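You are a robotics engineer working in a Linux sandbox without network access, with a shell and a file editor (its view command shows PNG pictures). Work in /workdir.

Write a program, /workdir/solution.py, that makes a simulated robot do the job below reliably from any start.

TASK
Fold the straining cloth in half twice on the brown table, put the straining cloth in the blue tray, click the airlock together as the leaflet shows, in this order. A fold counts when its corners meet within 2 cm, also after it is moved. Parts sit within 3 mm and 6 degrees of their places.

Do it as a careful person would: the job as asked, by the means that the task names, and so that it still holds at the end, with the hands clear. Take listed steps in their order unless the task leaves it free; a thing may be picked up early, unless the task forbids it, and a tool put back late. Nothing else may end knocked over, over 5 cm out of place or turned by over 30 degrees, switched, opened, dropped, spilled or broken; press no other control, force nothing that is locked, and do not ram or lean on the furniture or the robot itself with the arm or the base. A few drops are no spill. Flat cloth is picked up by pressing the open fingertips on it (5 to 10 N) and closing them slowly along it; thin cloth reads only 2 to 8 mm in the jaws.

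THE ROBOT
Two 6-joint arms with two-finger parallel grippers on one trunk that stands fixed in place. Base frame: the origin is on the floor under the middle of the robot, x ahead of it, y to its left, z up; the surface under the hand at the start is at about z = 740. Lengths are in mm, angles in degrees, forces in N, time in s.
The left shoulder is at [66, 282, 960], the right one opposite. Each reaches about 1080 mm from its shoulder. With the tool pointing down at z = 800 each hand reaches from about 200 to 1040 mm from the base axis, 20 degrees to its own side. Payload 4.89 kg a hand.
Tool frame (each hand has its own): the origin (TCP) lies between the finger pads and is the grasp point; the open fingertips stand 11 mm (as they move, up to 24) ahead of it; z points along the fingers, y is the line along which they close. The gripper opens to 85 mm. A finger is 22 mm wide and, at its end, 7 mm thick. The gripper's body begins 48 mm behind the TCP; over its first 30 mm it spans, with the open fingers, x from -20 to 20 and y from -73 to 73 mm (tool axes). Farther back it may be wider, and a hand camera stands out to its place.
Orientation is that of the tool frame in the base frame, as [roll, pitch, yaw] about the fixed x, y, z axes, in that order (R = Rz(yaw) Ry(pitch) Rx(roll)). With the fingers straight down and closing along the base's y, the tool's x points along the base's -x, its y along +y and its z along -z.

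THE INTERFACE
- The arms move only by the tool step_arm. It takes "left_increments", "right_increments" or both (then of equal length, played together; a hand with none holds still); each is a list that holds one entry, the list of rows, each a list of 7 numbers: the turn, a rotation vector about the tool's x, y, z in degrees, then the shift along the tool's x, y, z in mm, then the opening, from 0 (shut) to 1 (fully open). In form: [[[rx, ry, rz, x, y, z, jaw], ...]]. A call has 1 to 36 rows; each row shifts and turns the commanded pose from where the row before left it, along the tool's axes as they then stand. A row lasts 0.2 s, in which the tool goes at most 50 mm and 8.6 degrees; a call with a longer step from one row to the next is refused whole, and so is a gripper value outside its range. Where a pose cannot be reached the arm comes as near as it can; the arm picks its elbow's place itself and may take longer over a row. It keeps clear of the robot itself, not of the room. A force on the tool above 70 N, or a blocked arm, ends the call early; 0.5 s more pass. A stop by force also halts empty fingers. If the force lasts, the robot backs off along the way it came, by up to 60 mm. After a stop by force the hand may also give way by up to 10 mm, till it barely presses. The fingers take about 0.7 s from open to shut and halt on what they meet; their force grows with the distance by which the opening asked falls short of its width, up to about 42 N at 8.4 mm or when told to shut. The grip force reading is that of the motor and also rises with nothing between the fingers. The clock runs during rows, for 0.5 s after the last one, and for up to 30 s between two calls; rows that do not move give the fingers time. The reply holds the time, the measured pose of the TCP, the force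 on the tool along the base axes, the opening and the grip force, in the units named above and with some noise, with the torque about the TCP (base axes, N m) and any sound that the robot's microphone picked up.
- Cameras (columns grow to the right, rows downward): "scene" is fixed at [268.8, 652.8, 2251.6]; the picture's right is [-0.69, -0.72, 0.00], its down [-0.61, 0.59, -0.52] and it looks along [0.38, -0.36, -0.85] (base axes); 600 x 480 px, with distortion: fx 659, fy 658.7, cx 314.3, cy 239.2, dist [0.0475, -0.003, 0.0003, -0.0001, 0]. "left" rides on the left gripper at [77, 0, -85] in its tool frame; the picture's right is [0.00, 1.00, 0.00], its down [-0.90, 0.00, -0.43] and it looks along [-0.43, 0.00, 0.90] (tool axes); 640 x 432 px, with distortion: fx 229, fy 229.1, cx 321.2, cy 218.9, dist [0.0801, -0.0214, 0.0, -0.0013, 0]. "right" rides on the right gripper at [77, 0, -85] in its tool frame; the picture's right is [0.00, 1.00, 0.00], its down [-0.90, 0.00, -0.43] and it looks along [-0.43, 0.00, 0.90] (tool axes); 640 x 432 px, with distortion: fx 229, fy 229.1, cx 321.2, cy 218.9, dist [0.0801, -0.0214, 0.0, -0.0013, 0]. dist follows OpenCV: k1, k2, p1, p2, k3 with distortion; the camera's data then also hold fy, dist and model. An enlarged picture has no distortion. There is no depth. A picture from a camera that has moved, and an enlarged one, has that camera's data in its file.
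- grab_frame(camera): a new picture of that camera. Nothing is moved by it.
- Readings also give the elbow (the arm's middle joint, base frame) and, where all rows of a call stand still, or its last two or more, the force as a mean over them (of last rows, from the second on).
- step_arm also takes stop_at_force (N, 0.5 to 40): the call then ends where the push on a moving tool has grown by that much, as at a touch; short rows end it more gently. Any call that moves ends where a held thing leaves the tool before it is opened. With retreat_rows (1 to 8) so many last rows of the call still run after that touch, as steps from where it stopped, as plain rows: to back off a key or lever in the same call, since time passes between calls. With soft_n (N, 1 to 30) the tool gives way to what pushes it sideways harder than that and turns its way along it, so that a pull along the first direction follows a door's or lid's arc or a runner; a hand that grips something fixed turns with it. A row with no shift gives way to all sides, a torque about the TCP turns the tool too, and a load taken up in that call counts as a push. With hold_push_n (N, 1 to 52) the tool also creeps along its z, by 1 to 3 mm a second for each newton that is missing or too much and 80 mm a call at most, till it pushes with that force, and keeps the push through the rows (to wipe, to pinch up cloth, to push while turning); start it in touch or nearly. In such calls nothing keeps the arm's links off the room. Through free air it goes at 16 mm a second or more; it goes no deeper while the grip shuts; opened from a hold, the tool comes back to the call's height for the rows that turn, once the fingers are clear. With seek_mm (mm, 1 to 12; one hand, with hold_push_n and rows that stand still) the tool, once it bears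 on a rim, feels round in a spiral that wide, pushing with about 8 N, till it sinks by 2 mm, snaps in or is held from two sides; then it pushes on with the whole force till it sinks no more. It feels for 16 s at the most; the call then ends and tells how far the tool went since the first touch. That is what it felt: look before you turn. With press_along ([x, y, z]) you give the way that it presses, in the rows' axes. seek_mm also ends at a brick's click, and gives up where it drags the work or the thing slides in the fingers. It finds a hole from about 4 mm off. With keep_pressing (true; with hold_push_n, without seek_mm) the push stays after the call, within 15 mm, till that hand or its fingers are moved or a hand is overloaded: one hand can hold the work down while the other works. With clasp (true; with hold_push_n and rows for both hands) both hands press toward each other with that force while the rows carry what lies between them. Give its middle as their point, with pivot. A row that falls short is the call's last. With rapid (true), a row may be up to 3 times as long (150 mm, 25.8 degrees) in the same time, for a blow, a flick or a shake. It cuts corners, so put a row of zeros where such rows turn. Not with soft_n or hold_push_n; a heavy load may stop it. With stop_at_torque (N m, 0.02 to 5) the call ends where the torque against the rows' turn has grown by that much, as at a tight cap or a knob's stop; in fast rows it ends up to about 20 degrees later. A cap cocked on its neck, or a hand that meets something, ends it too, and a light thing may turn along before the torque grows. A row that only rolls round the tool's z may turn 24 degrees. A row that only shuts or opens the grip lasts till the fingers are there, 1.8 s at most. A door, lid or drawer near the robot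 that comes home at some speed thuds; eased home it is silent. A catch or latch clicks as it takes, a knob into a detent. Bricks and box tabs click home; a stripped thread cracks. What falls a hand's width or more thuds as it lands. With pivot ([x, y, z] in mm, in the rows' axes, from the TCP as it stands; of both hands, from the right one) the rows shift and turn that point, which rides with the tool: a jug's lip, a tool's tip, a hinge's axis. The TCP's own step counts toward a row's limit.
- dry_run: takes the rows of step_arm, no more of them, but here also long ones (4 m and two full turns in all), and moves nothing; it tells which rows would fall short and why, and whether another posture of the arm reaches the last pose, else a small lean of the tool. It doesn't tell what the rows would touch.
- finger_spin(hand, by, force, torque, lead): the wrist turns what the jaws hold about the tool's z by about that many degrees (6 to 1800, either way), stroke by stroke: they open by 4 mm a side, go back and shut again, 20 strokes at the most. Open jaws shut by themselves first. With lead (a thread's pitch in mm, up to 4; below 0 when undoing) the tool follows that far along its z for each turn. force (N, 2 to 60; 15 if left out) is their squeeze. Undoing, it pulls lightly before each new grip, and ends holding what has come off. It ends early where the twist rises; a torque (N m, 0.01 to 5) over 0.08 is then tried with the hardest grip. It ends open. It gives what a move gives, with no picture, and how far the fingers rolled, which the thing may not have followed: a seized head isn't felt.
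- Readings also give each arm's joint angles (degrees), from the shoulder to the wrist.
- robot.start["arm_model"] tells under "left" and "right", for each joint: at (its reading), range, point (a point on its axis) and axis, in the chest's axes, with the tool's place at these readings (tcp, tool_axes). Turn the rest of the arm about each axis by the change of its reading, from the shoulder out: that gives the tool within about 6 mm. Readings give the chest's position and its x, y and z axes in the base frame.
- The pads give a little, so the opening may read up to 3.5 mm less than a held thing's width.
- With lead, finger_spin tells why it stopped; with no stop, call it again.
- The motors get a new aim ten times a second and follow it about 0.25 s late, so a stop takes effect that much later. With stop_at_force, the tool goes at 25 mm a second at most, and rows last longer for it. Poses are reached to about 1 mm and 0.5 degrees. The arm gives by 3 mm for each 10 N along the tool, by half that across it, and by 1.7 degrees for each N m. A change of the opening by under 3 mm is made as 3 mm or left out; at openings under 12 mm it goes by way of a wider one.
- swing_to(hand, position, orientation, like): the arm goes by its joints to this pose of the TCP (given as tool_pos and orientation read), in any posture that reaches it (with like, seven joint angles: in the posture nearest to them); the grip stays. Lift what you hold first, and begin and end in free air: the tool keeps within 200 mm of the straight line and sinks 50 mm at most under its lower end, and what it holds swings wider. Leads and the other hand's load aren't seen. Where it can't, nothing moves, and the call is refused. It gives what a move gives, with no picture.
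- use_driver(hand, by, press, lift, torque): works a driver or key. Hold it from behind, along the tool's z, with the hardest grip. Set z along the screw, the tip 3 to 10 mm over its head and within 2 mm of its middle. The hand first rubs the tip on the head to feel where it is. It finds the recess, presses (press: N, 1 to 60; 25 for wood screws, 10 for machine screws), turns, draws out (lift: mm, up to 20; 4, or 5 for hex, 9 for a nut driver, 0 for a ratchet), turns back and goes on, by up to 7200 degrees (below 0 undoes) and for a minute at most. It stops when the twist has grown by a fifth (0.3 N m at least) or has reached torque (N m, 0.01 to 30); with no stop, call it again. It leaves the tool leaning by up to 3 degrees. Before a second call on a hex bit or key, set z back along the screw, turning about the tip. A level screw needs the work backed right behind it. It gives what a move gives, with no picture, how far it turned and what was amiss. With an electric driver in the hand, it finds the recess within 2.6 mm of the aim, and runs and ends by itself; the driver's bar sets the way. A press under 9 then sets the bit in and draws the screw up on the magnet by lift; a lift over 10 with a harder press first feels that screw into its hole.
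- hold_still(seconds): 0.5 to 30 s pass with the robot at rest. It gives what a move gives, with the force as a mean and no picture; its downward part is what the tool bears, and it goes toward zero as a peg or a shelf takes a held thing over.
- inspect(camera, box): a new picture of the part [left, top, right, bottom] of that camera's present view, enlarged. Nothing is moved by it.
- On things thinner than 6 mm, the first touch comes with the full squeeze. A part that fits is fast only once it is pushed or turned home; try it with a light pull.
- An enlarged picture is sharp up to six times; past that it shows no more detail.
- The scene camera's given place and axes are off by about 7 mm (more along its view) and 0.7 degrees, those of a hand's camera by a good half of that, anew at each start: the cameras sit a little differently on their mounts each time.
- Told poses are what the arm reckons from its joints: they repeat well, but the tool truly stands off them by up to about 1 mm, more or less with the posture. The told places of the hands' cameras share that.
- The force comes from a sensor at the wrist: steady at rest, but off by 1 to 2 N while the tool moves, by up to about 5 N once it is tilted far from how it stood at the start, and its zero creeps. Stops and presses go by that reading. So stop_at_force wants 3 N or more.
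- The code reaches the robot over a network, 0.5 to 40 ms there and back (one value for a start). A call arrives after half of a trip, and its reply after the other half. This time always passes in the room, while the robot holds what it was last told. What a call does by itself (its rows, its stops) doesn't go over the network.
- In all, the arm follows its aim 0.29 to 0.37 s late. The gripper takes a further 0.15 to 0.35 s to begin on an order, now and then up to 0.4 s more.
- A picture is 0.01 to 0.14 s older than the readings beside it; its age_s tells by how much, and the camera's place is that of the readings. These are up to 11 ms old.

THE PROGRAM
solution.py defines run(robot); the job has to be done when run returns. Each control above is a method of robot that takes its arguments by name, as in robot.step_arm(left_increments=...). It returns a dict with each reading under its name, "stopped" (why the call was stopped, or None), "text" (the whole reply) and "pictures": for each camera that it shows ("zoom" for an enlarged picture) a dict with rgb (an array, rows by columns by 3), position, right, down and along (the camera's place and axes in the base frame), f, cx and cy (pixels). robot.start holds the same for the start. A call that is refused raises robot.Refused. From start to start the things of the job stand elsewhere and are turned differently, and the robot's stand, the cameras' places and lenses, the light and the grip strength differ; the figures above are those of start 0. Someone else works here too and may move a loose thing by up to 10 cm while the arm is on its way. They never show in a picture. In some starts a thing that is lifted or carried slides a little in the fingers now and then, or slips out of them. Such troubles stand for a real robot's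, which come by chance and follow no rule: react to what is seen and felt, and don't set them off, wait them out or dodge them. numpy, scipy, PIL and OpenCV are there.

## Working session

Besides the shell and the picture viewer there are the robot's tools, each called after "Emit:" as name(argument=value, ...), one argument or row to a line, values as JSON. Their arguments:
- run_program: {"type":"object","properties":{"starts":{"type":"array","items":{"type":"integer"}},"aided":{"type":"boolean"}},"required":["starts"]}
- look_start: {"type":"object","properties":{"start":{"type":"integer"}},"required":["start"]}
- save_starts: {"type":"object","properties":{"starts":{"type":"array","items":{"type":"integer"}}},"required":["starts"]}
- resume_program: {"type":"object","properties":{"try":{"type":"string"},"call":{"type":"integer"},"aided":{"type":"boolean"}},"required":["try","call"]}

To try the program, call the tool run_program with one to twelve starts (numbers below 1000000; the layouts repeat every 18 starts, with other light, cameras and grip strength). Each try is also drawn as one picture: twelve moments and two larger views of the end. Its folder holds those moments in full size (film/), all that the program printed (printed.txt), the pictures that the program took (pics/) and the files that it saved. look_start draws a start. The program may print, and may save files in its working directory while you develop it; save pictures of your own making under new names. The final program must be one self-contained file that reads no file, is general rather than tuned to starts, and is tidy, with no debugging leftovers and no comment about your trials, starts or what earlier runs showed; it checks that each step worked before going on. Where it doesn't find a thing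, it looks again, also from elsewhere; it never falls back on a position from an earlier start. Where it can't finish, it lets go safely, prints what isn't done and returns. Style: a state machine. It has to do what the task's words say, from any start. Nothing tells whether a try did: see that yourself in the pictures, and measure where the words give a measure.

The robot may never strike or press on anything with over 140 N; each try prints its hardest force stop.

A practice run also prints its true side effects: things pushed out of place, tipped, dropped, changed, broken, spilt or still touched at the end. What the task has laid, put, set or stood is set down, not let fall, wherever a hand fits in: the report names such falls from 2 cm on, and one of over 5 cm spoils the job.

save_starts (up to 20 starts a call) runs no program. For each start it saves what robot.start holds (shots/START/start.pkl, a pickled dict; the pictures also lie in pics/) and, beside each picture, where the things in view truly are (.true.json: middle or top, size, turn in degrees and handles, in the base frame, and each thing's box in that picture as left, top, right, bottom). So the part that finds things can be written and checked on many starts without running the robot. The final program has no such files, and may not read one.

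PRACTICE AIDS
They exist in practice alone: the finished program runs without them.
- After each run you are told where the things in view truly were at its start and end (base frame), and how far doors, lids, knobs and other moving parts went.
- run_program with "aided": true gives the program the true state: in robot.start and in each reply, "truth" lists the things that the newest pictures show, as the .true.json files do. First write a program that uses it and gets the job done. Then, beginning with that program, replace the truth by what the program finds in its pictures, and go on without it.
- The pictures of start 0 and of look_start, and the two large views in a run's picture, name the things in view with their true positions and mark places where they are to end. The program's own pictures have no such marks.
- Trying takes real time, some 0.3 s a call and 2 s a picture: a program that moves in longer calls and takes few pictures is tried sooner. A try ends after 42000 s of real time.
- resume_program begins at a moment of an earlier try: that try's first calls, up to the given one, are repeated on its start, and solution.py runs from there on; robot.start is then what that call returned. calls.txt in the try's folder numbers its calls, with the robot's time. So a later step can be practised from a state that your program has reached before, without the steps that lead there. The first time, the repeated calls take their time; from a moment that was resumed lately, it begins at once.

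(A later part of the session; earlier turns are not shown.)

```bash
cd /workdir; ls; ls dev; wc -l src/*.py; cat build.sh; cat src/p1_core.py
```

```text
__pycache__
build.sh
dev
pics
runs
shots
solution.py
src
start0
a1.py
al.py
e1.py
e2.py
e3.py
e4.py
e5.py
e6.py
e7.py
ed.py
ik.py
leaf.png
lib0.py
lib1.py
lib2.py
lib3.py
lib4.py
m.png
m_air.py
m_full.py
mock.py
mock2.py
mont.py
s_fold.py
sc0.png
sc1.png
sc2.png
src_015
t1.py
t_cloth.py
t_find.py
t_reg.py
tour.py
util.py
v1.py
v2.py
vu.py
wrap.py
  284 src/p1_core.py
  290 src/p2_vision.py
  745 src/p3_job.py
 1319 total
#!/bin/sh
cd /workdir
if [ -n "$1" ]; then cat src/p1_core.py src/p2_vision.py src/p3_job.py dev/wrap.py dev/m_$1.py > solution.py; else cat src/p1_core.py src/p2_vision.py src/p3_job.py > solution.py; fi
python3 -m py_compile solution.py && wc -l solution.py
"""Fold the straining cloth twice, lay it in the blue tray, then click the airlock together on the jar.

Lengths are in mm, angles in degrees, places in the robot's base frame.
"""
from collections import Counter, namedtuple

import cv2
import numpy as np
from scipy.ndimage import gaussian_filter1d
from scipy.optimize import least_squares
from scipy.spatial.transform import Rotation

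HANDS = ('left', 'right')
SIDE = {'left': 1, 'right': -1}
TABLE = 740.0                      # height of the table's top
OPEN = 85.0                        # widest opening of the jaws
TIP = 24.0                         # the shut fingertips stand this far ahead of the TCP
CAMERA_BACK, CAMERA_UP = 77.0, 109.0   # a hand's camera, from the shut fingertips
ARM_AXIS = {'left': np.array([60.0, 420.0, 960.0]), 'right': np.array([60.0, -420.0, 960.0])}


class Trouble(Exception):
    """A step did not go as planned."""


# ---------------------------------------------------------------- geometry

def vec(*values):
    return np.hstack(values).astype(float)


def norm(v):
    return float(np.linalg.norm(v))


def unit(v):
    return v / max(norm(v), 1e-9)


def toward(angle):
    return vec(np.cos(np.radians(angle)), np.sin(np.radians(angle)))


def heading(v):
    return float(np.degrees(np.arctan2(v[1], v[0])))


def left_of(v):
    return vec(-v[1], v[0])


def wrap(angle, period=360):
    return (angle + period / 2) % period - period / 2


def turned(v, angle):
    return toward(angle) * v[0] + toward(angle + 90) * v[1]


def spin(rotvec):
    return Rotation.from_rotvec(rotvec, degrees=True).as_matrix()


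def bearing(hand, place):
    """Heading from the hand's shoulder to a place."""
    return heading(np.asarray(place)[:2] - ARM_AXIS[hand][:2])


def tip_short(opening):
    """How far the fingertips draw back from their shut place as the jaws open."""
    return 13 * (opening / OPEN) ** 2.6


class Pose:
    """A hand's pose: the place of its shut fingertips, its yaw (the camera rides behind that heading),
    the lean of its fingers from straight down (a level vector) and its opening (None: as it is)."""

    def __init__(self, tip, yaw=0.0, lean=(0, 0), jaw=None):
        self.tip, self.yaw, self.lean, self.jaw = vec(*tip), yaw, vec(*lean), jaw

    @property
    def axes(self):
        return spin([self.lean[1], -self.lean[0], 0]) @ spin([0, 0, self.yaw]) @ np.diag([-1.0, 1.0, -1.0])

    @property
    def tcp(self):
        return self.tip - TIP * self.axes[:, 2]

    def but(self, **changes):
        return Pose(**{**vars(self), **changes})

    def moved(self, *shift):
        return self.but(tip=self.tip + vec(*shift))

    def at_height(self, z):
        return self.but(tip=vec(self.tip[:2], z))

    def standing(self, z):
        """The pose at the height that puts the lowest corner of the fingertips at z."""
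        return self.at_height(z + abs(self.axes[2]) @ (11, self.jaw / 2 + 7, -tip_short(self.jaw)))

    def hull(self):
        """Points on the outside of the fingers, the gripper's body and the camera."""
        boxes = ((11, self.jaw / 2 + 8, 0), (20, 45 + self.jaw / 3, -70), (36, 36, -100))
        points = [(a * x, b * y, z) for x, y, z in boxes for a in (-1, 0, 1) for b in (-1, 0, 1)]
        points += [(x, y, -88) for x in (60, 80, 100) for y in (-25, 0, 25)]
        return self.tip + np.array(points) @ self.axes.T

    def blend(self, other, share):
        def mix(a, b):
            return a + share * (b - a)
        return Pose(mix(self.tip, other.tip), mix(self.yaw, other.yaw), mix(self.lean, other.lean), other.jaw)


def reachable(hand, pose):
    """Whether the upper arm and forearm span the distance to the wrist, with the wrist's roll in range."""
    along = pose.axes[:, 2]
    wrist = pose.tcp - 242 * along - ARM_AXIS[hand]
    out = vec(toward(heading(wrist) + SIDE[hand] * np.degrees(np.arcsin(133 / max(norm(wrist[:2]), 133)))), 0)
    joint = wrist - 100 * unit(np.cross(along, vec(left_of(out), 0)))
    return np.hypot(joint @ out, joint[2]) < 804 and abs(pose.yaw - bearing(hand, pose.tip)) < 162


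def in_reach(hand, pose, way=None):
    """The pose, with the fingers leaned outward (or along way) just as far as the arm needs to get there."""
    way = toward(bearing(hand, pose.tip)) if way is None else way
    for extra in range(0, 72, 2):
        leaned = pose.but(lean=pose.lean + extra * way)
        if norm(leaned.lean) <= 63 and reachable(hand, leaned):
            return leaned
    raise Trouble(f'the {hand} hand cannot reach {np.round(pose.tip)}')


# ---------------------------------------------------------------- the arms

class Arms:
    """Moves the hands through poses and keeps their latest readings."""

    def __init__(self, robot):
        self.robot = robot
        self.reading = robot.start
        self.jaw = {hand: min(OPEN, self.width(hand)) for hand in HANDS}
        self.heard = ''

    def note(self, reply):
        self.reading = {**self.reading, **reply}
        self.heard += ''.join(line for line in reply['text'].splitlines() if line.startswith('heard'))
        return reply

    def width(self, hand):
        return self.reading[hand + '_width']

    def force(self, hand):
        return vec(*self.reading[hand + '_contact_force'])

    def pose(self, hand):
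        axes = Rotation.from_euler('xyz', self.reading[hand + '_orientation'], degrees=True).as_matrix()
        tip = vec(*self.reading[hand + '_tool_pos']) + TIP * axes[:, 2]
        lean = unit(axes[:2, 2]) * np.degrees(np.arctan2(norm(axes[:2, 2]), -axes[2, 2]))
        yaw = heading(-spin([-lean[1], lean[0], 0]) @ axes[:, 0])
        return Pose(tip, bearing(hand, tip) + wrap(yaw - bearing(hand, tip)), lean)

    def play(self, rows, **options):
        """Send rows for one or both hands; gives why they were stopped, or None."""
        for first in range(0, len(next(iter(rows.values()))), 36):
            part = {hand: [[float(v) for v in row] for row in each[first:first + 36]] for hand, each in rows.items()}
            reply = self.note(self.robot.step_arm(**{hand + '_increments': [each] for hand, each in part.items()},
                                                  **options))
            self.jaw.update({hand: each[-1][6] * OPEN for hand, each in part.items()})
            if reply['stopped']:
                return reply['stopped']
        return None

    def rows_through(self, ways, step, turn=8):
        """Rows that take the hands through their poses in step with each other."""
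        now = {hand: self.pose(hand) for hand in ways}
        jaw = dict(self.jaw)
        rows = {hand: [] for hand in ways}
        for leg in range(max(map(len, ways.values()))):
            goal = {hand: way[min(leg, len(way) - 1)] for hand, way in ways.items()}
            count = int(np.ceil(max(max(norm(goal[h].tip - now[h].tip) / step, norm(goal[h].tcp - now[h].tcp) / step,
                                        np.hypot(goal[h].yaw - now[h].yaw, norm(goal[h].lean - now[h].lean)) / turn, 1)
                                    for h in ways)))
            for hand in ways:
                jaw[hand] = jaw[hand] if goal[hand].jaw is None else goal[hand].jaw
                path = [now[hand].blend(goal[hand], k / count) for k in range(count + 1)]
                for a, b in zip(path, path[1:]):
                    rotation = Rotation.from_matrix(a.axes.T @ b.axes).as_rotvec(degrees=True)
                    rows[hand].append([*rotation, *(a.axes.T @ (b.tcp - a.tcp)), jaw[hand] / OPEN])
            now = goal
        return rows

    def move(self, ways, step=45, **options):
        """Take each hand through its list of poses, and make sure that it got there."""
        stopped = self.play(self.rows_through(ways, step), **options)
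        for hand, way in ways.items():
            miss = self.pose(hand).tip - way[-1].tip
            if norm(miss[:2] if 'hold_push_n' in options else miss) > 9:
                raise Trouble(f'the {hand} hand stopped short of {np.round(way[-1].tip)}: {stopped}')

    def go(self, hand, *poses, **options):
        self.move({hand: poses}, **options)

    def can_move(self, ways):
        """Whether the arms could take these poses without falling short or meeting each other."""
        rows = self.rows_through(ways, step=2000, turn=180)
        reply = self.robot.dry_run(**{hand + '_increments': [np.array(each).tolist()] for hand, each in rows.items()})
        return 'every row' in reply['text']

    def touch(self, ways, force=4, step=3):
        """Move gently until a hand meets something; tells whether one did."""
        return self.play(self.rows_through(ways, step), stop_at_force=force) is not None

    def grip(self, hands, *openings, **options):
        """Stand still and take the jaws through these openings, one row each."""
        return self.play({hand: [[0, 0, 0, 0, 0, 0, w / OPEN] for w in openings] for hand in hands}, **options)

    def press(self, hand, force, openings, **options):
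        """Push straight down with that force, whichever way the fingers lean, for a row at each opening."""
        down = [float(v) for v in self.pose(hand).axes.T @ [0, 0, -1]]
        return self.grip([hand], *openings, hold_push_n=force, press_along=down, **options)

    def settle(self):
        self.note(self.robot.hold_still(seconds=0.5))


# ---------------------------------------------------------------- the hand cameras

class View:
    """An undistorted picture from a hand's camera; error is how the camera truly sits off its told mount."""

    def __init__(self, picture, tool_axes, error):
        self.picture, self.tool_axes = picture, tool_axes
        self.rgb = np.asarray(picture['rgb'])
        self.focal, self.middle = picture['f'], vec(picture['cx'], picture['cy'])
        self.position = vec(*picture['position']) + tool_axes @ error[:3]
        self.axes = spin(tool_axes @ error[3:]) @ np.array([picture[k] for k in ('right', 'down', 'along')], float).T

    def pixels(self, points):
        local = (np.asarray(points, float) - self.position) @ self.axes
        return self.focal * local[..., :2] / np.maximum(local[..., 2:], 1) + self.middle

    def shadow(self, points, z):
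        """Where points appear to lie if they are taken to be at height z."""
        rays = np.asarray(points, float) - self.position
        return self.position[:2] + rays[..., :2] * (z - self.position[2]) / np.minimum(rays[..., 2:], -1)


class Camera:
    """The camera on one hand."""

    def __init__(self, arms, hand):
        self.arms, self.hand = arms, hand
        self.error = np.zeros(6)
        self.frame, pose = arms.robot.start['pictures'][hand], arms.pose(hand)
        self.mount = {k: pose.axes.T @ (vec(*self.frame[k]) - (pose.tip if k == 'position' else 0))
                      for k in ('position', 'right', 'down', 'along')}

    def look(self, low, high, z):
        """An enlarged view of the level rectangle between two corners."""
        self.arms.settle()
        pose = self.arms.pose(self.hand)
        told = {k: pose.axes @ v + (pose.tip if k == 'position' else 0) for k, v in self.mount.items()}
        whole = View({**self.frame, **told}, pose.axes, self.error)
        corners = whole.pixels([[x, y, z] for x in (low[0], high[0]) for y in (low[1], high[1])])
        size = vec(*whole.rgb.shape[1::-1])
        first = np.clip(corners.min(0) - 6, 0, size - 40)
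        last = np.clip(corners.max(0) + 6, first + 40, size)
        reply = self.arms.note(self.arms.robot.inspect(camera=self.hand, box=[int(v) for v in (*first, *last)]))
        return View(reply['pictures']['zoom'], pose.axes, self.error)

    def look_at(self, place, radius):
        return self.look(place[:2] - radius, place[:2] + radius, place[2])

    def hover(self, place, height, yaw=None):
        """A pose that has the camera that high over a place, or as nearly over it as the arm reaches."""
        out = bearing(self.hand, place)
        yaw = out if yaw is None else yaw
        for back in range(0, 400, 10):
            pose = Pose(place + vec(CAMERA_BACK * toward(yaw) - back * toward(out), height - CAMERA_UP), yaw,
                        min(back / 4, 16) * toward(out))
            if reachable(self.hand, pose):
                return pose
        raise Trouble(f'the {self.hand} hand cannot look at {np.round(place)}')
```

```bash
cd /workdir; cat src/p2_vision.py
```

```text
# ---------------------------------------------------------------- finding things

CLOTH = 334.0                      # side of the cloth
TRAY, TRAY_RIM = 230.0, TABLE + 22
JAR_RADIUS, LID_RADIUS, GROMMET_RADIUS, LID_TOP = 52.0, 46.0, 11.0, TABLE + 127
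BLOCK_RADIUS, BLOCK_TOP = 43.0, TABLE + 24
CHAMBER_RADIUS, CHAMBER_TOP = 17.0, TABLE + 76
BELL_RADIUS, BELL_HEIGHT = 10.0, 32.0
CAP_RADIUS, CAP_HEIGHT = 19.5, 16.0


def disc(radius):
    reach = np.arange(-int(radius), int(radius) + 1)
    return (np.hypot(*np.meshgrid(reach, reach)) <= radius).astype(np.uint8)


def cylinder(centre, radius, top, foot=TABLE):
    return np.array([vec(centre + radius * toward(a), z) for a in range(0, 360, 15) for z in (foot, top)])


class Plan:
    """A view redrawn as from straight above for things at height z; columns run along x, rows along y."""

    def __init__(self, view, low, high, z, step=1.0):
        self.view, self.low, self.z, self.step = view, vec(*low), z, step
        self.x, self.y = np.meshgrid(np.arange(low[0], high[0], step), np.arange(low[1], high[1], step))
        pixels = view.pixels(np.dstack([self.x, self.y, np.full_like(self.x, z)])).astype(np.float32)
        self.seen = ((pixels > 1) & (pixels < vec(*view.rgb.shape[1::-1]) - 2)).all(2)
        rgb = cv2.GaussianBlur(view.rgb.astype(np.float32), (0, 0), 1)
        rgb = cv2.remap(rgb, pixels[..., 0], pixels[..., 1], cv2.INTER_LINEAR, borderMode=cv2.BORDER_REPLICATE)
        self.red, self.green, self.blue = np.log(rgb + 4).transpose(2, 0, 1)
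        # Warmth hardly changes between sun and shade. It is 0 for the wood, about -0.2 for white and beige things.
        self.warmth = self.red - 1.5 * self.green + 0.5 * self.blue
        coolness = self.blue - self.red
        brownish = self.seen & (coolness < -0.25)
        if brownish.any():
            self.warmth -= np.percentile(self.warmth[brownish], 75, method='nearest')
            coolness -= np.median(coolness[brownish & (abs(self.warmth) < 0.05)])
        self.warmth[(rgb[..., 0] > 248) & (rgb[..., 1] < 224) & (rgb[..., 1] > 140)] = 0   # wood, its red overexposed
        self.bluish = self.seen & (coolness > 0.8)
        self.pale = self.seen & (self.warmth < -0.12) & ~self.bluish

    @classmethod
    def around(cls, view, place, radius, step=0.5):
        return cls(view, place[:2] - radius, place[:2] + radius, place[2], step)

    def place(self, cells):
        return self.low + self.step * np.asarray(cells, float)

    def peak(self, image):
        return self.place(np.unravel_index(image.argmax(), image.shape)[::-1])

    def sample(self, image, places):
        cells = ((places - self.low) / self.step).astype(np.float32)
        return cv2.remap(image.astype(np.float32), cells[..., 0], cells[..., 1], cv2.INTER_LINEAR,
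                         borderMode=cv2.BORDER_REPLICATE)

    def mean_within(self, image, radius, hole=0):
        kernel = disc(radius / self.step).astype(np.float32)
        if hole:
            inner = disc(hole / self.step)
            kernel -= np.pad(inner, (len(kernel) - len(inner)) // 2)
        return cv2.filter2D(image.astype(np.float32), -1, kernel / kernel.sum())

    def hidden_by(self, solids):
        mask = np.zeros(self.x.shape, np.uint8)
        for points in solids:
            cells = np.clip((self.view.shadow(points, self.z) - self.low) / self.step, -1e4, 1e4)
            cv2.fillConvexPoly(mask, cv2.convexHull(cells.astype(np.int32)), 1)
        return mask > 0

    def outlines(self, mask, grain=2):
        """Outlines of the patches in a mask, largest first; gaps and specks finer than grain are dropped."""
        kernel = disc(grain / self.step)
        mask = cv2.morphologyEx(cv2.morphologyEx(mask.astype(np.uint8), cv2.MORPH_CLOSE, kernel), cv2.MORPH_OPEN, kernel)
        found = cv2.findContours(mask, cv2.RETR_EXTERNAL, cv2.CHAIN_APPROX_NONE)[0]
        return sorted((self.place(c[:, 0]).astype(np.float32) for c in found if len(c) > 12), key=area, reverse=True)

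    def circle(self, image, centre, radius, slack):
        """The middle of a circle of about that radius at which the image falls off outward, or None."""
        rays = np.array([toward(a) for a in range(0, 360, 4)])
        for slack in (slack, 2.5):
            radii = np.arange(radius - slack, radius + slack, 0.25)
            profiles = self.sample(image, centre + rays[:, None] * radii[:, None])
            rim = centre + rays * radii[gaussian_filter1d(profiles, 3, axis=1, order=1).argmin(1)][:, None]
            fit = least_squares(lambda c: np.linalg.norm(rim - c[:2], axis=1) - c[2], vec(centre, radius),
                                loss='cauchy', f_scale=0.5)
            centre, found = fit.x[:2], fit.x[2]
            radius = float(np.clip(found, 0.85 * radius, 1.15 * radius))
        return centre if np.mean(abs(fit.fun) < 0.8) > 0.55 and found == radius else None


def area(outline):
    return cv2.contourArea(np.float32(outline))


def centroid(outline):
    moments = cv2.moments(np.float32(outline))
    return vec(moments['m10'], moments['m01']) / max(moments['m00'], 1e-9)


def bounding_box(outline):
    """Middle, heading of the longer side, length and width."""
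    middle, sides, angle = cv2.minAreaRect(np.float32(outline))
    return vec(*middle), wrap(angle if sides[0] > sides[1] else angle + 90, 180), max(sides), min(sides)


def find_table_edge(view, low, high):
    """The x of the table's front edge: the strongest change of colour that runs all along y."""
    plan = Plan(view, low, high, TABLE, 0.5)
    hue = plan.red - 2 * plan.green + plan.blue
    change = sum(weight * abs(gaussian_filter1d(gaussian_filter1d(image, 8, axis=0), 2, axis=1, order=1))
                 for weight, image in ((2, hue), (1, plan.green)))
    change = np.minimum(change, 0.12).mean(0) * (plan.seen.mean(0) > 0.9)
    return float(plan.x[0, change.argmax()]) if change.max() > 2.5 * np.median(change[-80:]) else None


def find_tray(view, low, high):
    """The tray's middle and its heading (within 45 degrees of x)."""
    plan = Plan(view, low, high, TRAY_RIM)
    patches = plan.outlines(plan.bluish)
    for count in range(1, min(len(patches), 3) + 1):   # the cloth may cut the blue into several patches
        middle, angle, length, width = bounding_box(np.vstack(patches[:count]))
        if abs(length - TRAY) < 18 and abs(width - TRAY) < 18:
            return middle, wrap(angle, 90)
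    return None


def find_cap(view, low, high, z=TABLE + CAP_HEIGHT / 2):
    """The red patch of the cap's size that has wood all round it."""
    plan = Plan(view, low, high, z, 0.5)
    for outline in plan.outlines(plan.seen & (plan.warmth > 0.4)):
        middle, _, length, width = bounding_box(outline)
        ring = centroid(outline) + (length / 2 + 6) * np.array([[toward(a) for a in range(0, 360, 10)]])
        if 33 < width < 46 and length < 62 and plan.sample(plan.pale, ring).mean() < 0.6:
            return centroid(outline)
    return None


def find_bell(view, low, high):
    """The light patch that best matches the outline of the upright bell."""
    plan = Plan(view, low, high, TABLE + BELL_HEIGHT / 2, 0.5)
    matches = []
    for outline in plan.outlines(plan.pale):
        if not 200 < area(outline) < 1600:
            continue
        middle = centroid(outline)
        model = cv2.convexHull(np.float32(view.shadow(cylinder(middle, BELL_RADIUS, TABLE + BELL_HEIGHT), plan.z)))[:, 0]
        shift = middle - centroid(model)
        shared = cv2.intersectConvexConvex(np.float32(model + shift), cv2.convexHull(outline))[0]
        ring = middle + 1.6 * (outline[None] - middle)
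        if plan.sample(plan.blue, middle[None, None])[0, 0] > np.median(plan.sample(plan.blue, ring)) + 0.25:
            matches.append((shared / max(area(model), area(cv2.convexHull(outline))), middle + shift))
    score, place = max(matches, key=lambda match: match[0], default=(0, None))
    return place if score > 0.6 else None


def find_jar(view, low, high, bare):
    """The middle of the jar's round pale lid; while that is bare, the middle of its dark grommet."""
    plan = Plan(view, low, high, LID_TOP)
    plain = plan.pale & (abs(plan.blue - cv2.medianBlur(plan.blue, 5)) < 0.1)
    face = plan.mean_within(plain, LID_RADIUS - 4, 26)
    spot = plan.mean_within(plan.red, 18, 12) - plan.mean_within(plan.red, 11)
    rim = np.clip(plan.mean_within(plan.blue, LID_RADIUS - 1, LID_RADIUS - 6)
                  - plan.mean_within(plan.blue, LID_RADIUS + 6, LID_RADIUS + 1), 0, 1)
    score = np.where(face > 0.8, rim + 0.5 * np.clip(spot, 0, 1), 0)
    if score.max() < 0.3:
        return None
    guess = plan.peak(np.where(score > score.max() - 0.3, spot, 0) if bare else score)
    close = Plan.around(view, vec(guess, LID_TOP), LID_RADIUS + 12)
    return close.circle(-close.red, guess, GROMMET_RADIUS, 4) if bare else close.circle(close.blue, guess, LID_RADIUS, 5)


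def find_block(view, low, high, solids):
    """The middle of the block in which the chamber stands."""
    plan = Plan(view, low, high, BLOCK_TOP)
    yellow = plan.green - plan.blue
    tan = plan.seen & (plan.warmth < -0.06) & (yellow > np.median(yellow[plan.seen]) + 0.06)
    free = ~plan.hidden_by(solids)
    score = np.where(plan.mean_within((tan | plan.pale) & free, 27) > 0.8,
                     plan.mean_within(tan & free, 31) - plan.mean_within((tan | plan.pale) & free, 62, 46), 0)
    if score.max() < 0.15:
        return None
    return plan.place(np.argwhere(score > score.max() - 0.05).mean(0)[::-1])


def find_chamber(view, place):
    """The middle of the chamber's rim, seen from straight above it against the yellowish block."""
    plan = Plan.around(view, vec(place, CHAMBER_TOP), 50)
    clear = plan.blue - plan.green
    score = plan.mean_within(clear, CHAMBER_RADIUS, 9) - plan.mean_within(clear, CHAMBER_RADIUS + 5, CHAMBER_RADIUS + 1)
    score[np.hypot(plan.x - place[0], plan.y - place[1]) > 25] = 0
    return plan.circle(clear, plan.peak(score), CHAMBER_RADIUS, 3) if score.max() > 0.08 else None


def filled_share(view, place, radius, foot, top):
    """How much of the outline that an upright part would have there shows something other than wood."""
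    plan = Plan.around(view, vec(place, (foot + top) / 2), 75, 1)
    inside = plan.hidden_by([cylinder(place, radius - 3, top - 2, foot + 2)]) & plan.seen
    return np.mean(abs(plan.warmth[inside]) > 0.07)


def mount_error(sightings, z):
    """How a camera sits off its told mount, from where one thing at height z appeared in several views.
    Gives the error and the largest disagreement that is left."""
    def misses(unknown):
        views = [View(view.picture, view.tool_axes, unknown[:6]) for view, _ in sightings]
        rays = [view.axes.T @ (vec(place, z) - view.position) for view, place in sightings]
        return np.ravel([new.shadow(new.position + new.axes @ ray, z) - unknown[6:] for new, ray in zip(views, rays)])

    spread = vec(3, 3, 3, 0.3, 0.3, 0.3)
    fit = least_squares(lambda unknown: vec(misses(unknown) / 0.3, unknown[:6] / spread),
                        vec(np.zeros(6), sightings[-1][1]))
    return fit.x[:6], abs(misses(fit.x)).max()


# ---------------------------------------------------------------- the cloth's outline

class Edge:
    """A stretch of the outline between two of its corners, named as seen from outside the cloth."""

    def __init__(self, outline, i, j):
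        self.left, self.right = outline.corner(i), outline.corner(j)
        self.middle, self.length = (self.left + self.right) / 2, norm(self.right - self.left)
        self.inward = left_of(unit(self.right - self.left))
        offsets = (outline.stretch(i, j) - self.left) @ self.inward
        self.clean = abs(offsets).max() < 16 and all(abs(outline.turn[k] - 88) < 26 for k in (i, j))
        squareness = sum(0.5 * min(outline.sharp[k], 75) - 0.6 * abs(outline.turn[k] - 90) for k in (i, j))
        # How much it looks like one of the cloth's own edges; those facing the robot were drawn out last.
        self.merit = min(self.length, 315) - 1.5 * max(0, -offsets.min() - 8) + squareness + 45 * self.inward[0]


class Outline:
    """The cloth's outline, counterclockwise, a point for each mm."""

    def __init__(self, points):
        points = points if cv2.contourArea(points, True) > 0 else points[::-1]
        points = gaussian_filter1d(points.astype(float), 1.5, axis=0, mode='wrap')
        run = np.r_[0, np.cumsum(np.linalg.norm(np.diff(points, axis=0), axis=1))]
        self.points = np.stack([np.interp(np.arange(run[-1]), run, points[:, k]) for k in (0, 1)], -1)
        self.cover = area(self.points) / CLOTH ** 2
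        self.turn, self.sharp = self.bend(28), self.bend(9)
        pointed = self.turn + 0.5 * self.sharp
        self.corners = [i for i in np.flatnonzero(self.turn > 38)
                        if pointed[i] >= pointed.take(range(i - 22, i + 23), mode='wrap').max()]

    def bend(self, span):
        before, after = (sign * (np.roll(self.points, -sign * span, 0) - self.points) @ [1, 1j] for sign in (-1, 1))
        return np.angle(after * before.conj(), deg=True)

    def stretch(self, i, j):
        return self.points.take(range(i, i + (j - i) % len(self.points) + 1), axis=0, mode='wrap')

    def corner(self, i):
        """Where the two sides at a corner meet."""
        sides = [self.stretch(i - 32, i - 6), self.stretch(i + 6, i + 32)]
        normals = np.array([np.linalg.svd(side - side.mean(0))[2][1] for side in sides])
        meet = np.linalg.lstsq(normals, [n @ side.mean(0) for n, side in zip(normals, sides)], rcond=None)[0]
        return meet if norm(meet - self.points[i]) < 7 else self.points[i]

    def outermost(self, way):
        """The corner that lies farthest along a direction."""
        return self.corner(int(np.argmax(self.points @ way)))

    def edges(self, shortest=140):
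        pairs = [(i, j) for i in self.corners for j in self.corners
                 if shortest < norm(self.points[i] - self.points[j]) < CLOTH + 22
                 and (j - i) % len(self.points) < 0.55 * len(self.points)]
        return sorted((Edge(self, i, j) for i, j in pairs), key=lambda edge: -edge.merit)

    def depth(self, place):
        return cv2.pointPolygonTest(np.float32(self.points), (float(place[0]), float(place[1])), True)

    def pinch_spot(self, corner, across, opening):
        """The place nearest to a corner at which both open fingertips stand on the cloth."""
        feet = [a * (opening / 2 + 4) * across + b * left_of(across) for a in (-1, 1) for b in (-7, 7)]
        steps = sorted((vec(a, b) for a in range(-90, 91, 3) for b in range(-90, 91, 3)), key=norm)
        for spot in corner + np.array(steps):
            if self.depth(spot) > 8 and all(self.depth(spot + foot) >= 5 for foot in feet):
                return spot
        return centroid(self.points)


def find_cloth(view, low, high, solids=(), least=6000, z=TABLE + 2):
    """The outline of the largest beige patch."""
    plan = Plan(view, low, high, z)
    beige = plan.pale & (plan.warmth > -0.42) & ~plan.hidden_by(solids)
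    return next((Outline(outline) for outline in plan.outlines(beige)[:1] if area(outline) > least), None)
```

```bash
cd /workdir; sed -n 1,400p src/p3_job.py
```

```text
# ---------------------------------------------------------------- at the table

TRAVEL = TABLE + 215               # fingertips at this height pass over everything
REST = {'left': Pose((640, 330, 990), -20), 'right': Pose((640, -400, 990), 0)}
# Each hand's share of the table, and the places from which its camera looks over it.
REGION = {'left': ((560, -20), (1120, 480)), 'right': ((560, -620), (1180, 110))}
LOOKOUTS = {'left': ((770, 230, 1105), (690, 100, 1060), (820, 340, 1060)),
            'right': ((820, -260, 1105), (780, -80, 1060), (860, -440, 1060))}


class Bench:
    """What is known of the table, and how the hands look for things and get about."""

    def __init__(self, robot):
        self.arms = Arms(robot)
        self.camera = {hand: Camera(self.arms, hand) for hand in HANDS}
        self.place = {}            # where each thing was last seen

    def travel(self, height=TRAVEL, **goals):
        """Take hands up, across and down to their goals."""
        def above(hand, pose):
            return in_reach(hand, pose.at_height(max(pose.tip[2], height)))

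        ways = {hand: [above(hand, self.arms.pose(hand)), above(hand, goal), goal] for hand, goal in goals.items()}
        if any(norm(self.arms.pose(hand).tip - goal.tip) + abs(self.arms.pose(hand).yaw - goal.yaw) > 3
               or goal.jaw not in (None, self.arms.jaw[hand]) for hand, goal in goals.items()):
            self.arms.move(ways)

    def use(self, hand, goal):
        """Take one hand to a goal, with the other out of its way."""
        self.travel(**{other: REST[other] for other in HANDS if other != hand})
        self.travel(**{hand: goal})

    def search(self, hand, name, find):
        """Look over a hand's share of the table from one lookout after another, until find gives something."""
        for lookout in LOOKOUTS[hand]:
            self.use(hand, in_reach(hand, Pose(lookout)))
            found = find(self.camera[hand].look(*REGION[hand], TABLE), *REGION[hand])
            if found is not None:
                return found
        raise Trouble(f'the {name} is not to be seen')

    def look_down(self, hand, place, height, radius, find, turn=0, aside=(0, 0)):
        """Look at a place from above, with the hand turned that far; gives the view and what find makes of it."""
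        self.use(hand, self.camera[hand].hover(place + vec(aside, 0), height, bearing(hand, place) + turn))
        view = self.camera[hand].look_at(place, radius)
        return view, find(view, place[:2] - radius, place[:2] + radius)

    def locate(self, hand, name, z, radius, find, height=220):
        """Where a thing is now, seen from close by. Someone may have moved it since it was last seen."""
        for reach, turn in ((0, 0), (115, 0), (0, 0), (115, 45), (0, 45), (115, -45), (0, -45)):
            place = vec(self.place[name], z)
            found = self.look_down(hand, place, height, radius + reach, find, turn)[1]
            if found is not None:
                self.place[name] = found
                if not reach and norm(found - place[:2]) < 20:
                    return found
        raise Trouble(f'the {name} is not where it was')

    def calibrate(self, hand, name, z, radius, find, height):
        """Find how a camera sits on its hand by looking at one thing from several heights and sides."""
        self.camera[hand].error = np.zeros(6)
        place = vec(self.place[name], z)
        sightings = [self.look_down(hand, place, height + up, radius, find, SIDE[hand] * turn, aside)
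                     for up, turn, aside in ((120, 0, (-60, -130 * SIDE[hand])), (180, 0, (0, 0)),
                                             (0, -90, (0, 0)), (0, 0, (0, 0)), (0, 90, (0, 0)))]
        sightings = [sighting for sighting in sightings if sighting[1] is not None]
        if len(sightings) < 4:
            raise Trouble(f'the {name} was lost from sight')
        error, disagreement = mount_error(sightings, z)
        if disagreement > 1.5:
            raise Trouble(f'the views of the {name} disagree')
        self.camera[hand].error = error

    def locate_edge(self):
        for y in (-30, 60, -120):
            edge = self.look_down('right', vec(600, y, TABLE), 330, 80, find_table_edge, -bearing('right', (600, y)))[1]
            if edge is not None:
                return edge
        raise Trouble("the table's edge is not to be seen")

    def locate_tray(self):
        return self.search('right', 'tray', find_tray)

    def locate_jar(self, bare):
        return self.locate('left', 'jar', LID_TOP, 75, lambda *scene: find_jar(*scene, bare), 215)

    def locate_chamber(self):
        def find(view, low, high):
            block = find_block(view, low, high, self.solids('jar'))
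            close = block is not None and norm(block - (low + high) / 2) < 20
            return find_chamber(view, block) if close else block

        return self.locate('left', 'chamber', CHAMBER_TOP, 85, find, 240)

    def obstacles(self, *names):
        shapes = {'jar': [(JAR_RADIUS, LID_TOP)], 'chamber': [(BLOCK_RADIUS, BLOCK_TOP), (CHAMBER_RADIUS, CHAMBER_TOP)],
                  'bell': [(BELL_RADIUS, TABLE + BELL_HEIGHT)]}
        return [(self.place[name], radius, top) for name in names for radius, top in shapes[name]]

    def solids(self, *names):
        return [cylinder(centre, radius + 5, top + 2) for centre, radius, top in self.obstacles(*names)]

    def clearance(self, pose, *names):
        """How far a hand in that pose stays from these things."""
        points = pose.hull()
        return min(np.maximum(np.linalg.norm(points[:, :2] - centre, axis=1) - radius, points[:, 2] - top).min()
                   for centre, radius, top in self.obstacles(*names))


# ---------------------------------------------------------------- handling the cloth

BITE = 19.0                        # how much of an overhanging edge goes between the fingers
INSET = 16.0                       # how far from a corner the middle of the fingers takes it
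HELD = 0.8                         # the jaws read more than this with cloth between them


class ClothWork:
    """Ways of moving the cloth. It is laid out along a line that runs away from the robot."""

    def __init__(self, bench, edge):
        self.bench, self.arms, self.edge = bench, bench.arms, edge
        self.hold = {}             # for each hand that has the cloth: its y and its yaw

    @property
    def limit(self):
        """The cloth has to stay to the right of this y."""
        return min(self.bench.place['jar'][1] - JAR_RADIUS - 15, self.bench.place['chamber'][1] - BLOCK_RADIUS)

    @property
    def line(self):
        return float(np.clip(self.limit - 190, -150, -70))

    def see(self):
        """The cloth's outline."""
        low, high = (self.edge - 25, -350), (1010, 170)
        for x, aside in ((775, -60), (720, 10), (820, -150)):
            self.bench.travel(left=REST['left'], right=Pose((x, self.line + aside, 1076), jaw=OPEN))
            view = self.bench.camera['right'].look(low, high, TABLE)
            outline = find_cloth(view, low, high, self.bench.solids('jar', 'chamber', 'bell'))
            if outline:
                return outline
        raise Trouble('the cloth is not to be seen')

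    def see_corners(self):
        """The left and right corners of the end that lies near the table's edge, while the other is held up."""
        corners = []
        for hand, (y, _) in self.hold.items():
            low, high = (self.edge + 2, y - 80), (self.edge + 95, y + 70)
            view = self.bench.camera[hand].look(low, high, TABLE)
            outline = find_cloth(view, low, high, self.bench.solids('jar', 'chamber'), least=600)
            if not outline:
                raise Trouble("the cloth's lower end is not to be seen")
            corners.append(outline.outermost(vec(-1, SIDE[hand])))
        return corners

    def check_hold(self):
        for hand in self.hold:
            if self.arms.width(hand) < HELD:
                raise Trouble(f'the {hand} hand has no cloth')

    def carry(self, *stations, step=35):
        """Take the cloth through stations: the way from the table's edge, the height and the fingers' forward lean."""
        self.arms.move({hand: [in_reach(hand, Pose((self.edge + x, y, TABLE + z), yaw, (lean, 0)), toward(0))
                               for x, z, lean in stations] for hand, (y, yaw) in self.hold.items()}, step=step)

    def release(self, opening, *shifts):
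        """Open the jaws a little and wipe the fingers out of the cloth."""
        hands, self.hold = list(self.hold), {}
        self.arms.grip(hands, opening)
        self.arms.move({hand: [in_reach(hand, self.arms.pose(hand).moved(x, 0, z), toward(0)) for x, z in shifts]
                        for hand in hands}, step=10)

    def draw_on(self, end):
        """Draw the hanging cloth onto the table over its edge, which strokes it flat, and let go."""
        self.carry((-50, 70, 0), (-5, 28, 0), (end - 90, 22, 0), (end - 25, 14, 0), (end, 7, 0))
        self.release(22, (22, 1), (22, 45))

    def pull_taut(self):
        """Part the hands until the cloth that hangs between them is straight."""
        poses = {hand: self.arms.pose(hand) for hand in HANDS}
        slack = min(80, 180 - norm(poses['left'].tip - poses['right'].tip) / 2)
        self.arms.touch({hand: [pose.moved(0, SIDE[hand] * slack, 0)] for hand, pose in poses.items()}, 3, step=4)
        self.centre_hold(norm(self.arms.pose('left').tip - self.arms.pose('right').tip) / 2 - 6)
        self.carry((-50, poses['left'].tip[2] - TABLE, 0))

    def centre_hold(self, half):
        """Centre the hands on the line, as far as that keeps the left one and its camera off the jar."""
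        middle = min(self.line, self.limit - half - (40 if self.hold['left'][1] > 0 else 100))
        self.hold = {hand: (middle + SIDE[hand] * half, yaw) for hand, (_, yaw) in self.hold.items()}

    def pinch_pose(self, hand, outline, corner, other, yaw, opening):
        """A pose for a pinch as near to a corner as the jar and the chamber allow, or None."""
        for inset in range(0, 91, 15):
            spot = outline.pinch_spot(corner + inset * unit(other - corner), toward(yaw + 90), opening)
            pose = Pose(vec(spot, TABLE + 20), yaw, jaw=opening)
            if not any(reachable(hand, pose.but(lean=lean * toward(bearing(hand, spot)))) for lean in (0, 10, 20)):
                return None
            pose = in_reach(hand, pose).standing(TABLE + 2.5)
            if self.bench.clearance(pose, 'jar', 'chamber') > 10:
                return pose
        return None

    def plan_pinch(self, outline, edges, opening):
        """Poses that pinch both ends of the first of these edges that the hands can take, closing across it."""
        for edge in edges:
            for left, right in ((edge.left, edge.right), (edge.right, edge.left)):
                facing = heading(left_of(right - left))
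                for sides in ((90, 90), (-90, 90), (90, -90))[edge.length < 220:2 + (edge.length > 300)]:
                    poses = {hand: self.pinch_pose(hand, outline, corner, other, facing + side, opening)
                             for hand, corner, other, side in zip(HANDS, (left, right), (right, left), sides)}
                    if abs(facing) < 115 and all(poses.values()) and self.arms.can_move(
                            {hand: [in_reach(hand, pose.at_height(TRAVEL)), pose] for hand, pose in poses.items()}):
                        return poses
        raise Trouble('no edge of the cloth is within reach')

    def pinch(self, poses):
        """Press the open fingertips on the cloth and close them slowly along it."""
        self.bench.travel(**{hand: pose.moved(0, 0, 50) for hand, pose in poses.items()})
        self.arms.move({hand: [pose.moved(0, 0, z) for z in (20, 7, 0)] for hand, pose in poses.items()})
        for hand, pose in poses.items():
            self.arms.press(hand, 7, [pose.jaw, *np.linspace(pose.jaw, 12, int(pose.jaw - 7) // 5), 0, 0, 0, 0])
        self.arms.move({hand: [self.arms.pose(hand).moved(0, 0, 28)] for hand in poses}, step=15)
        if min(map(self.arms.width, poses)) < HELD:
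            self.arms.move({hand: [pose.moved(0, 0, 6)] for hand, pose in poses.items()}, step=15)
            raise Trouble('a pinch came up empty')

    def hang(self, height):
        """Lift the pinched cloth and bring it round till it hangs before the table's edge."""
        poses = {hand: self.arms.pose(hand) for hand in HANDS}
        span = (poses['left'].tip - poses['right'].tip)[:2]
        start, turn, half = poses['right'].tip[:2] + span / 2, wrap(90 - heading(span)), norm(span) / 2 - 2
        self.hold = {hand: (pose.tip[1], 90 * np.sign(pose.yaw + turn)) for hand, pose in poses.items()}
        self.centre_hold(half)
        goal = vec(self.edge - 50, self.hold['right'][0] + half)

        def pose_at(hand, gone, turned_by, raised):
            tip = start + gone * (goal - start) + SIDE[hand] * half * unit(turned(span, turned_by * turn))
            yaw = poses[hand].yaw + turned_by * (self.hold[hand][1] - poses[hand].yaw)
            return in_reach(hand, Pose(vec(tip, TABLE + raised * height), yaw))

        stages = ((0, 0, 0.45), (0.15, 0.25, 0.75), (0.3, 0.5, 0.85), (0.45, 0.75, 0.92), (0.6, 1, 1), (1, 1, 1))
        self.arms.move({hand: [pose_at(hand, *stage) for stage in stages] for hand in HANDS})

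    def slide(self, spots, yaw, opening, layers, pivot, track):
        """Press open hands on the cloth and move it as one piece: the pivot goes through places, with turns."""
        def poses_at(place, turn):
            return {hand: in_reach(hand, Pose(vec(place + turned(spot - pivot, turn), TABLE), yaw + turn, jaw=opening))
                    .standing(TABLE + layers + 1) for hand, spot in spots.items()}

        poses = poses_at(pivot, 0)
        self.bench.travel(**{**REST, **{hand: pose.moved(0, 0, 25) for hand, pose in poses.items()}})
        self.arms.move({hand: [pose.moved(0, 0, 7), pose] for hand, pose in poses.items()})
        self.arms.grip(spots, *[opening] * 4, hold_push_n=4)
        sunk = {hand: self.arms.pose(hand).tip[2] - pose.tip[2] for hand, pose in poses.items()}
        self.arms.move({hand: [poses_at(*stage)[hand].moved(0, 0, sunk[hand]) for stage in track] for hand in spots},
                       step=14, hold_push_n=4)
        self.arms.move({hand: [self.arms.pose(hand).moved(*shift) for shift in ((0, 0, 20), (-20, 0, 110))]
                        for hand in spots}, step=25)

    def tow(self, spots, middle, inward, y, opening, layers, overhang=BITE + 2):
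        """Slide the cloth till the side with that middle stands out over the table's edge, centred on y."""
        way, turn = vec(self.edge - overhang, y) - middle, -heading(inward)
        track = [(middle + share * way, share * turn) for share in (0.25, 0.5, 0.75, 1)]
        self.slide(spots, heading(inward), opening, layers, middle, track)

    def take_overhang(self, hold, layers):
        """Scoop up the side that droops over the table's edge with the lower fingers, and take it by its faces."""
        def lower_tip_at(y, yaw, x, z, jaw, lean=62):
            pose = Pose((self.edge + x, y, TABLE + z), yaw, (lean, 0), jaw)
            return pose.moved(*(jaw / 2 * np.insert(toward(lean), 1, 0) + tip_short(jaw) * pose.axes[:, 2]))

        def approach(hand, y, yaw):
            return [Pose((self.edge - 25, y + 25 * SIDE[hand], TABLE + 150), yaw, jaw=64),
                    Pose((self.edge - 60, y + 12 * SIDE[hand], TABLE + 90), yaw, (35, 0), 64),
                    lower_tip_at(y, yaw, -68, -27, 64, 58), lower_tip_at(y, yaw, -30, -27, 64)]

        def scoop(y, yaw):
            stations = ((-14, -27, 64), (-4, -26, 64), (-8, -14, 54), (-9, -4, 42), (-4, -1, 28))
            return [lower_tip_at(y, yaw, *station) for station in stations] + [
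                Pose((self.edge - 3, y, TABLE + 2 + layers / 2), yaw, (62, 0), 14)]

        ways = {hand: approach(hand, *each) for hand, each in hold.items()}
        self.bench.travel(TABLE + 150, **{hand: way[0] for hand, way in ways.items()})
        self.arms.move({hand: way[1:] for hand, way in ways.items()})
        self.arms.move({hand: scoop(*each) for hand, each in hold.items()}, step=4)
        self.arms.grip(hold, 0)
        if not all(HELD < self.arms.width(hand) < 5 + layers for hand in hold):
            self.arms.grip(hold, 64)
            self.arms.move({hand: way[::-1] for hand, way in ways.items()})
            raise Trouble('the overhanging side was not taken flat')
        self.hold = hold

    def take_front(self, middle, inward, width, layers, y):
        """Tow the cloth to the table's edge and take both ends of the side that faces the robot."""
        if width > 0.75 * CLOTH:
            spots = {hand: middle + 48 * inward + SIDE[hand] * (width / 2 - 50) * left_of(inward) for hand in HANDS}
            self.tow(spots, middle, inward, y, 56, layers)
            self.take_overhang({hand: (y + SIDE[hand] * (width / 2 - INSET), 90) for hand in HANDS}, layers)
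        else:                      # room for one hand on the cloth; side by side, the cameras have to point apart
            self.tow({'right': middle + 48 * inward}, middle, inward, y, OPEN, layers)
            self.take_overhang({hand: (y + SIDE[hand] * (width / 2 - INSET), -90 * SIDE[hand]) for hand in HANDS}, layers)

    def hang_front(self):
        """Lift the held side till the cloth hangs before the table."""
        self.carry((-4, 30, 58), (-10, 120, 40), (-35, 260, 15), (-50, CLOTH + 20, 0), step=45)
        self.check_hold()

    def drape(self):
        """Draw the lower half onto the table and bring the held half back over it; gives the lower corners."""
        self.carry((-50, 80, 0), (-5, 32, 0), (165, 35, 0), (CLOTH - BITE, 85, 0))
        crease, radius = 38 + CLOTH / 2, CLOTH / 2 - BITE
        self.carry(*[(crease + radius * toward(angle)[0], 0.85 * radius * toward(angle)[1], lean)
                     for angle, lean in ((65, 0), (90, 5), (115, 15), (135, 25))], step=25)
        self.check_hold()
        return self.see_corners()

    def lay_end(self, middle, inward, stations):
        """Bring the held side down till its middle lies there; stations are the way in from it, height and lean."""
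        half = (self.hold['left'][0] - self.hold['right'][0]) / 2
        self.arms.move({hand: [in_reach(hand, Pose(vec(middle + SIDE[hand] * half * left_of(inward) + x * inward,
                                                       TABLE + z), yaw, (lean, 0)), toward(0))
                               for x, z, lean in stations] for hand, (_, yaw) in self.hold.items()}, step=15)

    def close_fold(self, middle, inward, layers):
        """Lay the held end on the lower one and draw the fingers out from under it."""
        self.lay_end(middle, inward, ((BITE + 20, 50, 42), (BITE + 5, 24, 50), (BITE + 2, 13 + layers, 50)))
        self.release(14 + layers, (-42, 4), (-60, 56))

    def put_down(self):
        """Lay down the cloth from wherever the hands have it."""
        if self.hold:
            self.arms.move({hand: [in_reach(hand, pose.at_height(max(pose.tip[2], TABLE + 200)))]
                            for hand in self.hold for pose in [self.arms.pose(hand)]})
            self.carry((-50, 340, 0))
            self.draw_on(290)


# ---------------------------------------------------------------- handling the airlock's parts

# top: of the part as it stands ready; bite: how far under its top the fingertips hold it;
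# seated: its top once it is home; entry: how far it goes in; pressed_at: the opening that presses it home
Part = namedtuple('Part', 'name radius top bite seated entry pressed_at find')
CHAMBER = Part('chamber', CHAMBER_RADIUS, CHAMBER_TOP, 33, LID_TOP + 52, 17, 20, None)
BELL = Part('bell', BELL_RADIUS, TABLE + BELL_HEIGHT, 9, LID_TOP + 55, 29, 0, find_bell)
CAP = Part('cap', CAP_RADIUS, TABLE + CAP_HEIGHT, 11, LID_TOP + 61, 7, 0, find_cap)


def astride(place, z, yaw, lean, jaw):
    """A pose with a finger on each side of an upright part, their lowest corner at z; they lean along the yaw."""
    return Pose(vec(place + 0.2 * lean * toward(yaw), z), yaw, lean * toward(yaw), jaw).standing(z)


def lean_for(hand, place, z):
    """The least outward lean with which a hand gets astride a place, up to that height."""
    for lean in range(0, 56, 2):
        if reachable(hand, astride(place, z, bearing(hand, place), lean, 20)):
            return lean
    raise Trouble(f'the {hand} hand cannot reach {np.round(place)}')


class PartWork:
    """Ways of moving the airlock's parts."""

    def __init__(self, bench):
        self.bench, self.arms = bench, bench.arms
        self.grasp = None          # the hand that holds a part, the part, and the pose in which it took it

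    def locate(self, hand, part):
        if part is CHAMBER:
            return self.bench.locate_chamber()
        return self.bench.locate(hand, part.name, part.top, 50, part.find, 230)

    def holding(self):
        if self.grasp and self.arms.width(self.grasp[0]) < 2 * self.grasp[1].radius - 3:
            self.grasp = None
        return self.grasp is not None

    def take(self, hand, part, pose):
        """Make sure that a part is still under the fingers, close on it and lift it clear."""
        wide = pose.but(jaw=2 * part.radius + 22)
        self.bench.travel(part.top + 45, **{hand: in_reach(hand, wide.moved(0, 0, part.top + 12 - pose.tip[2]))})
        place, foot = self.bench.place[part.name], BLOCK_TOP if part is CHAMBER else TABLE
        view = self.bench.camera[hand].look_at(vec(place, (foot + part.top) / 2), 75)
        if filled_share(view, place, part.radius, foot, part.top) < 0.8:
            raise Trouble(f'the {part.name} has been moved')
        if self.arms.touch({hand: [wide]}, 5, step=5):
            raise Trouble(f'the fingers met something on their way to the {part.name}')
        self.arms.grip([hand], 2 * part.radius - 5.5)
        if abs(self.arms.width(hand) - 2 * part.radius) > 2.5:
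            self.arms.grip([hand], wide.jaw)
            raise Trouble(f'the {part.name} was missed')
        self.grasp = hand, part, pose.but(jaw=None)
        self.arms.go(hand, in_reach(hand, self.grasp[2].moved(0, 0, 40)), step=10)

    def set_down(self, pose):
        """Lower the held part till it stands, and let go."""
        hand, part, _ = self.grasp
```

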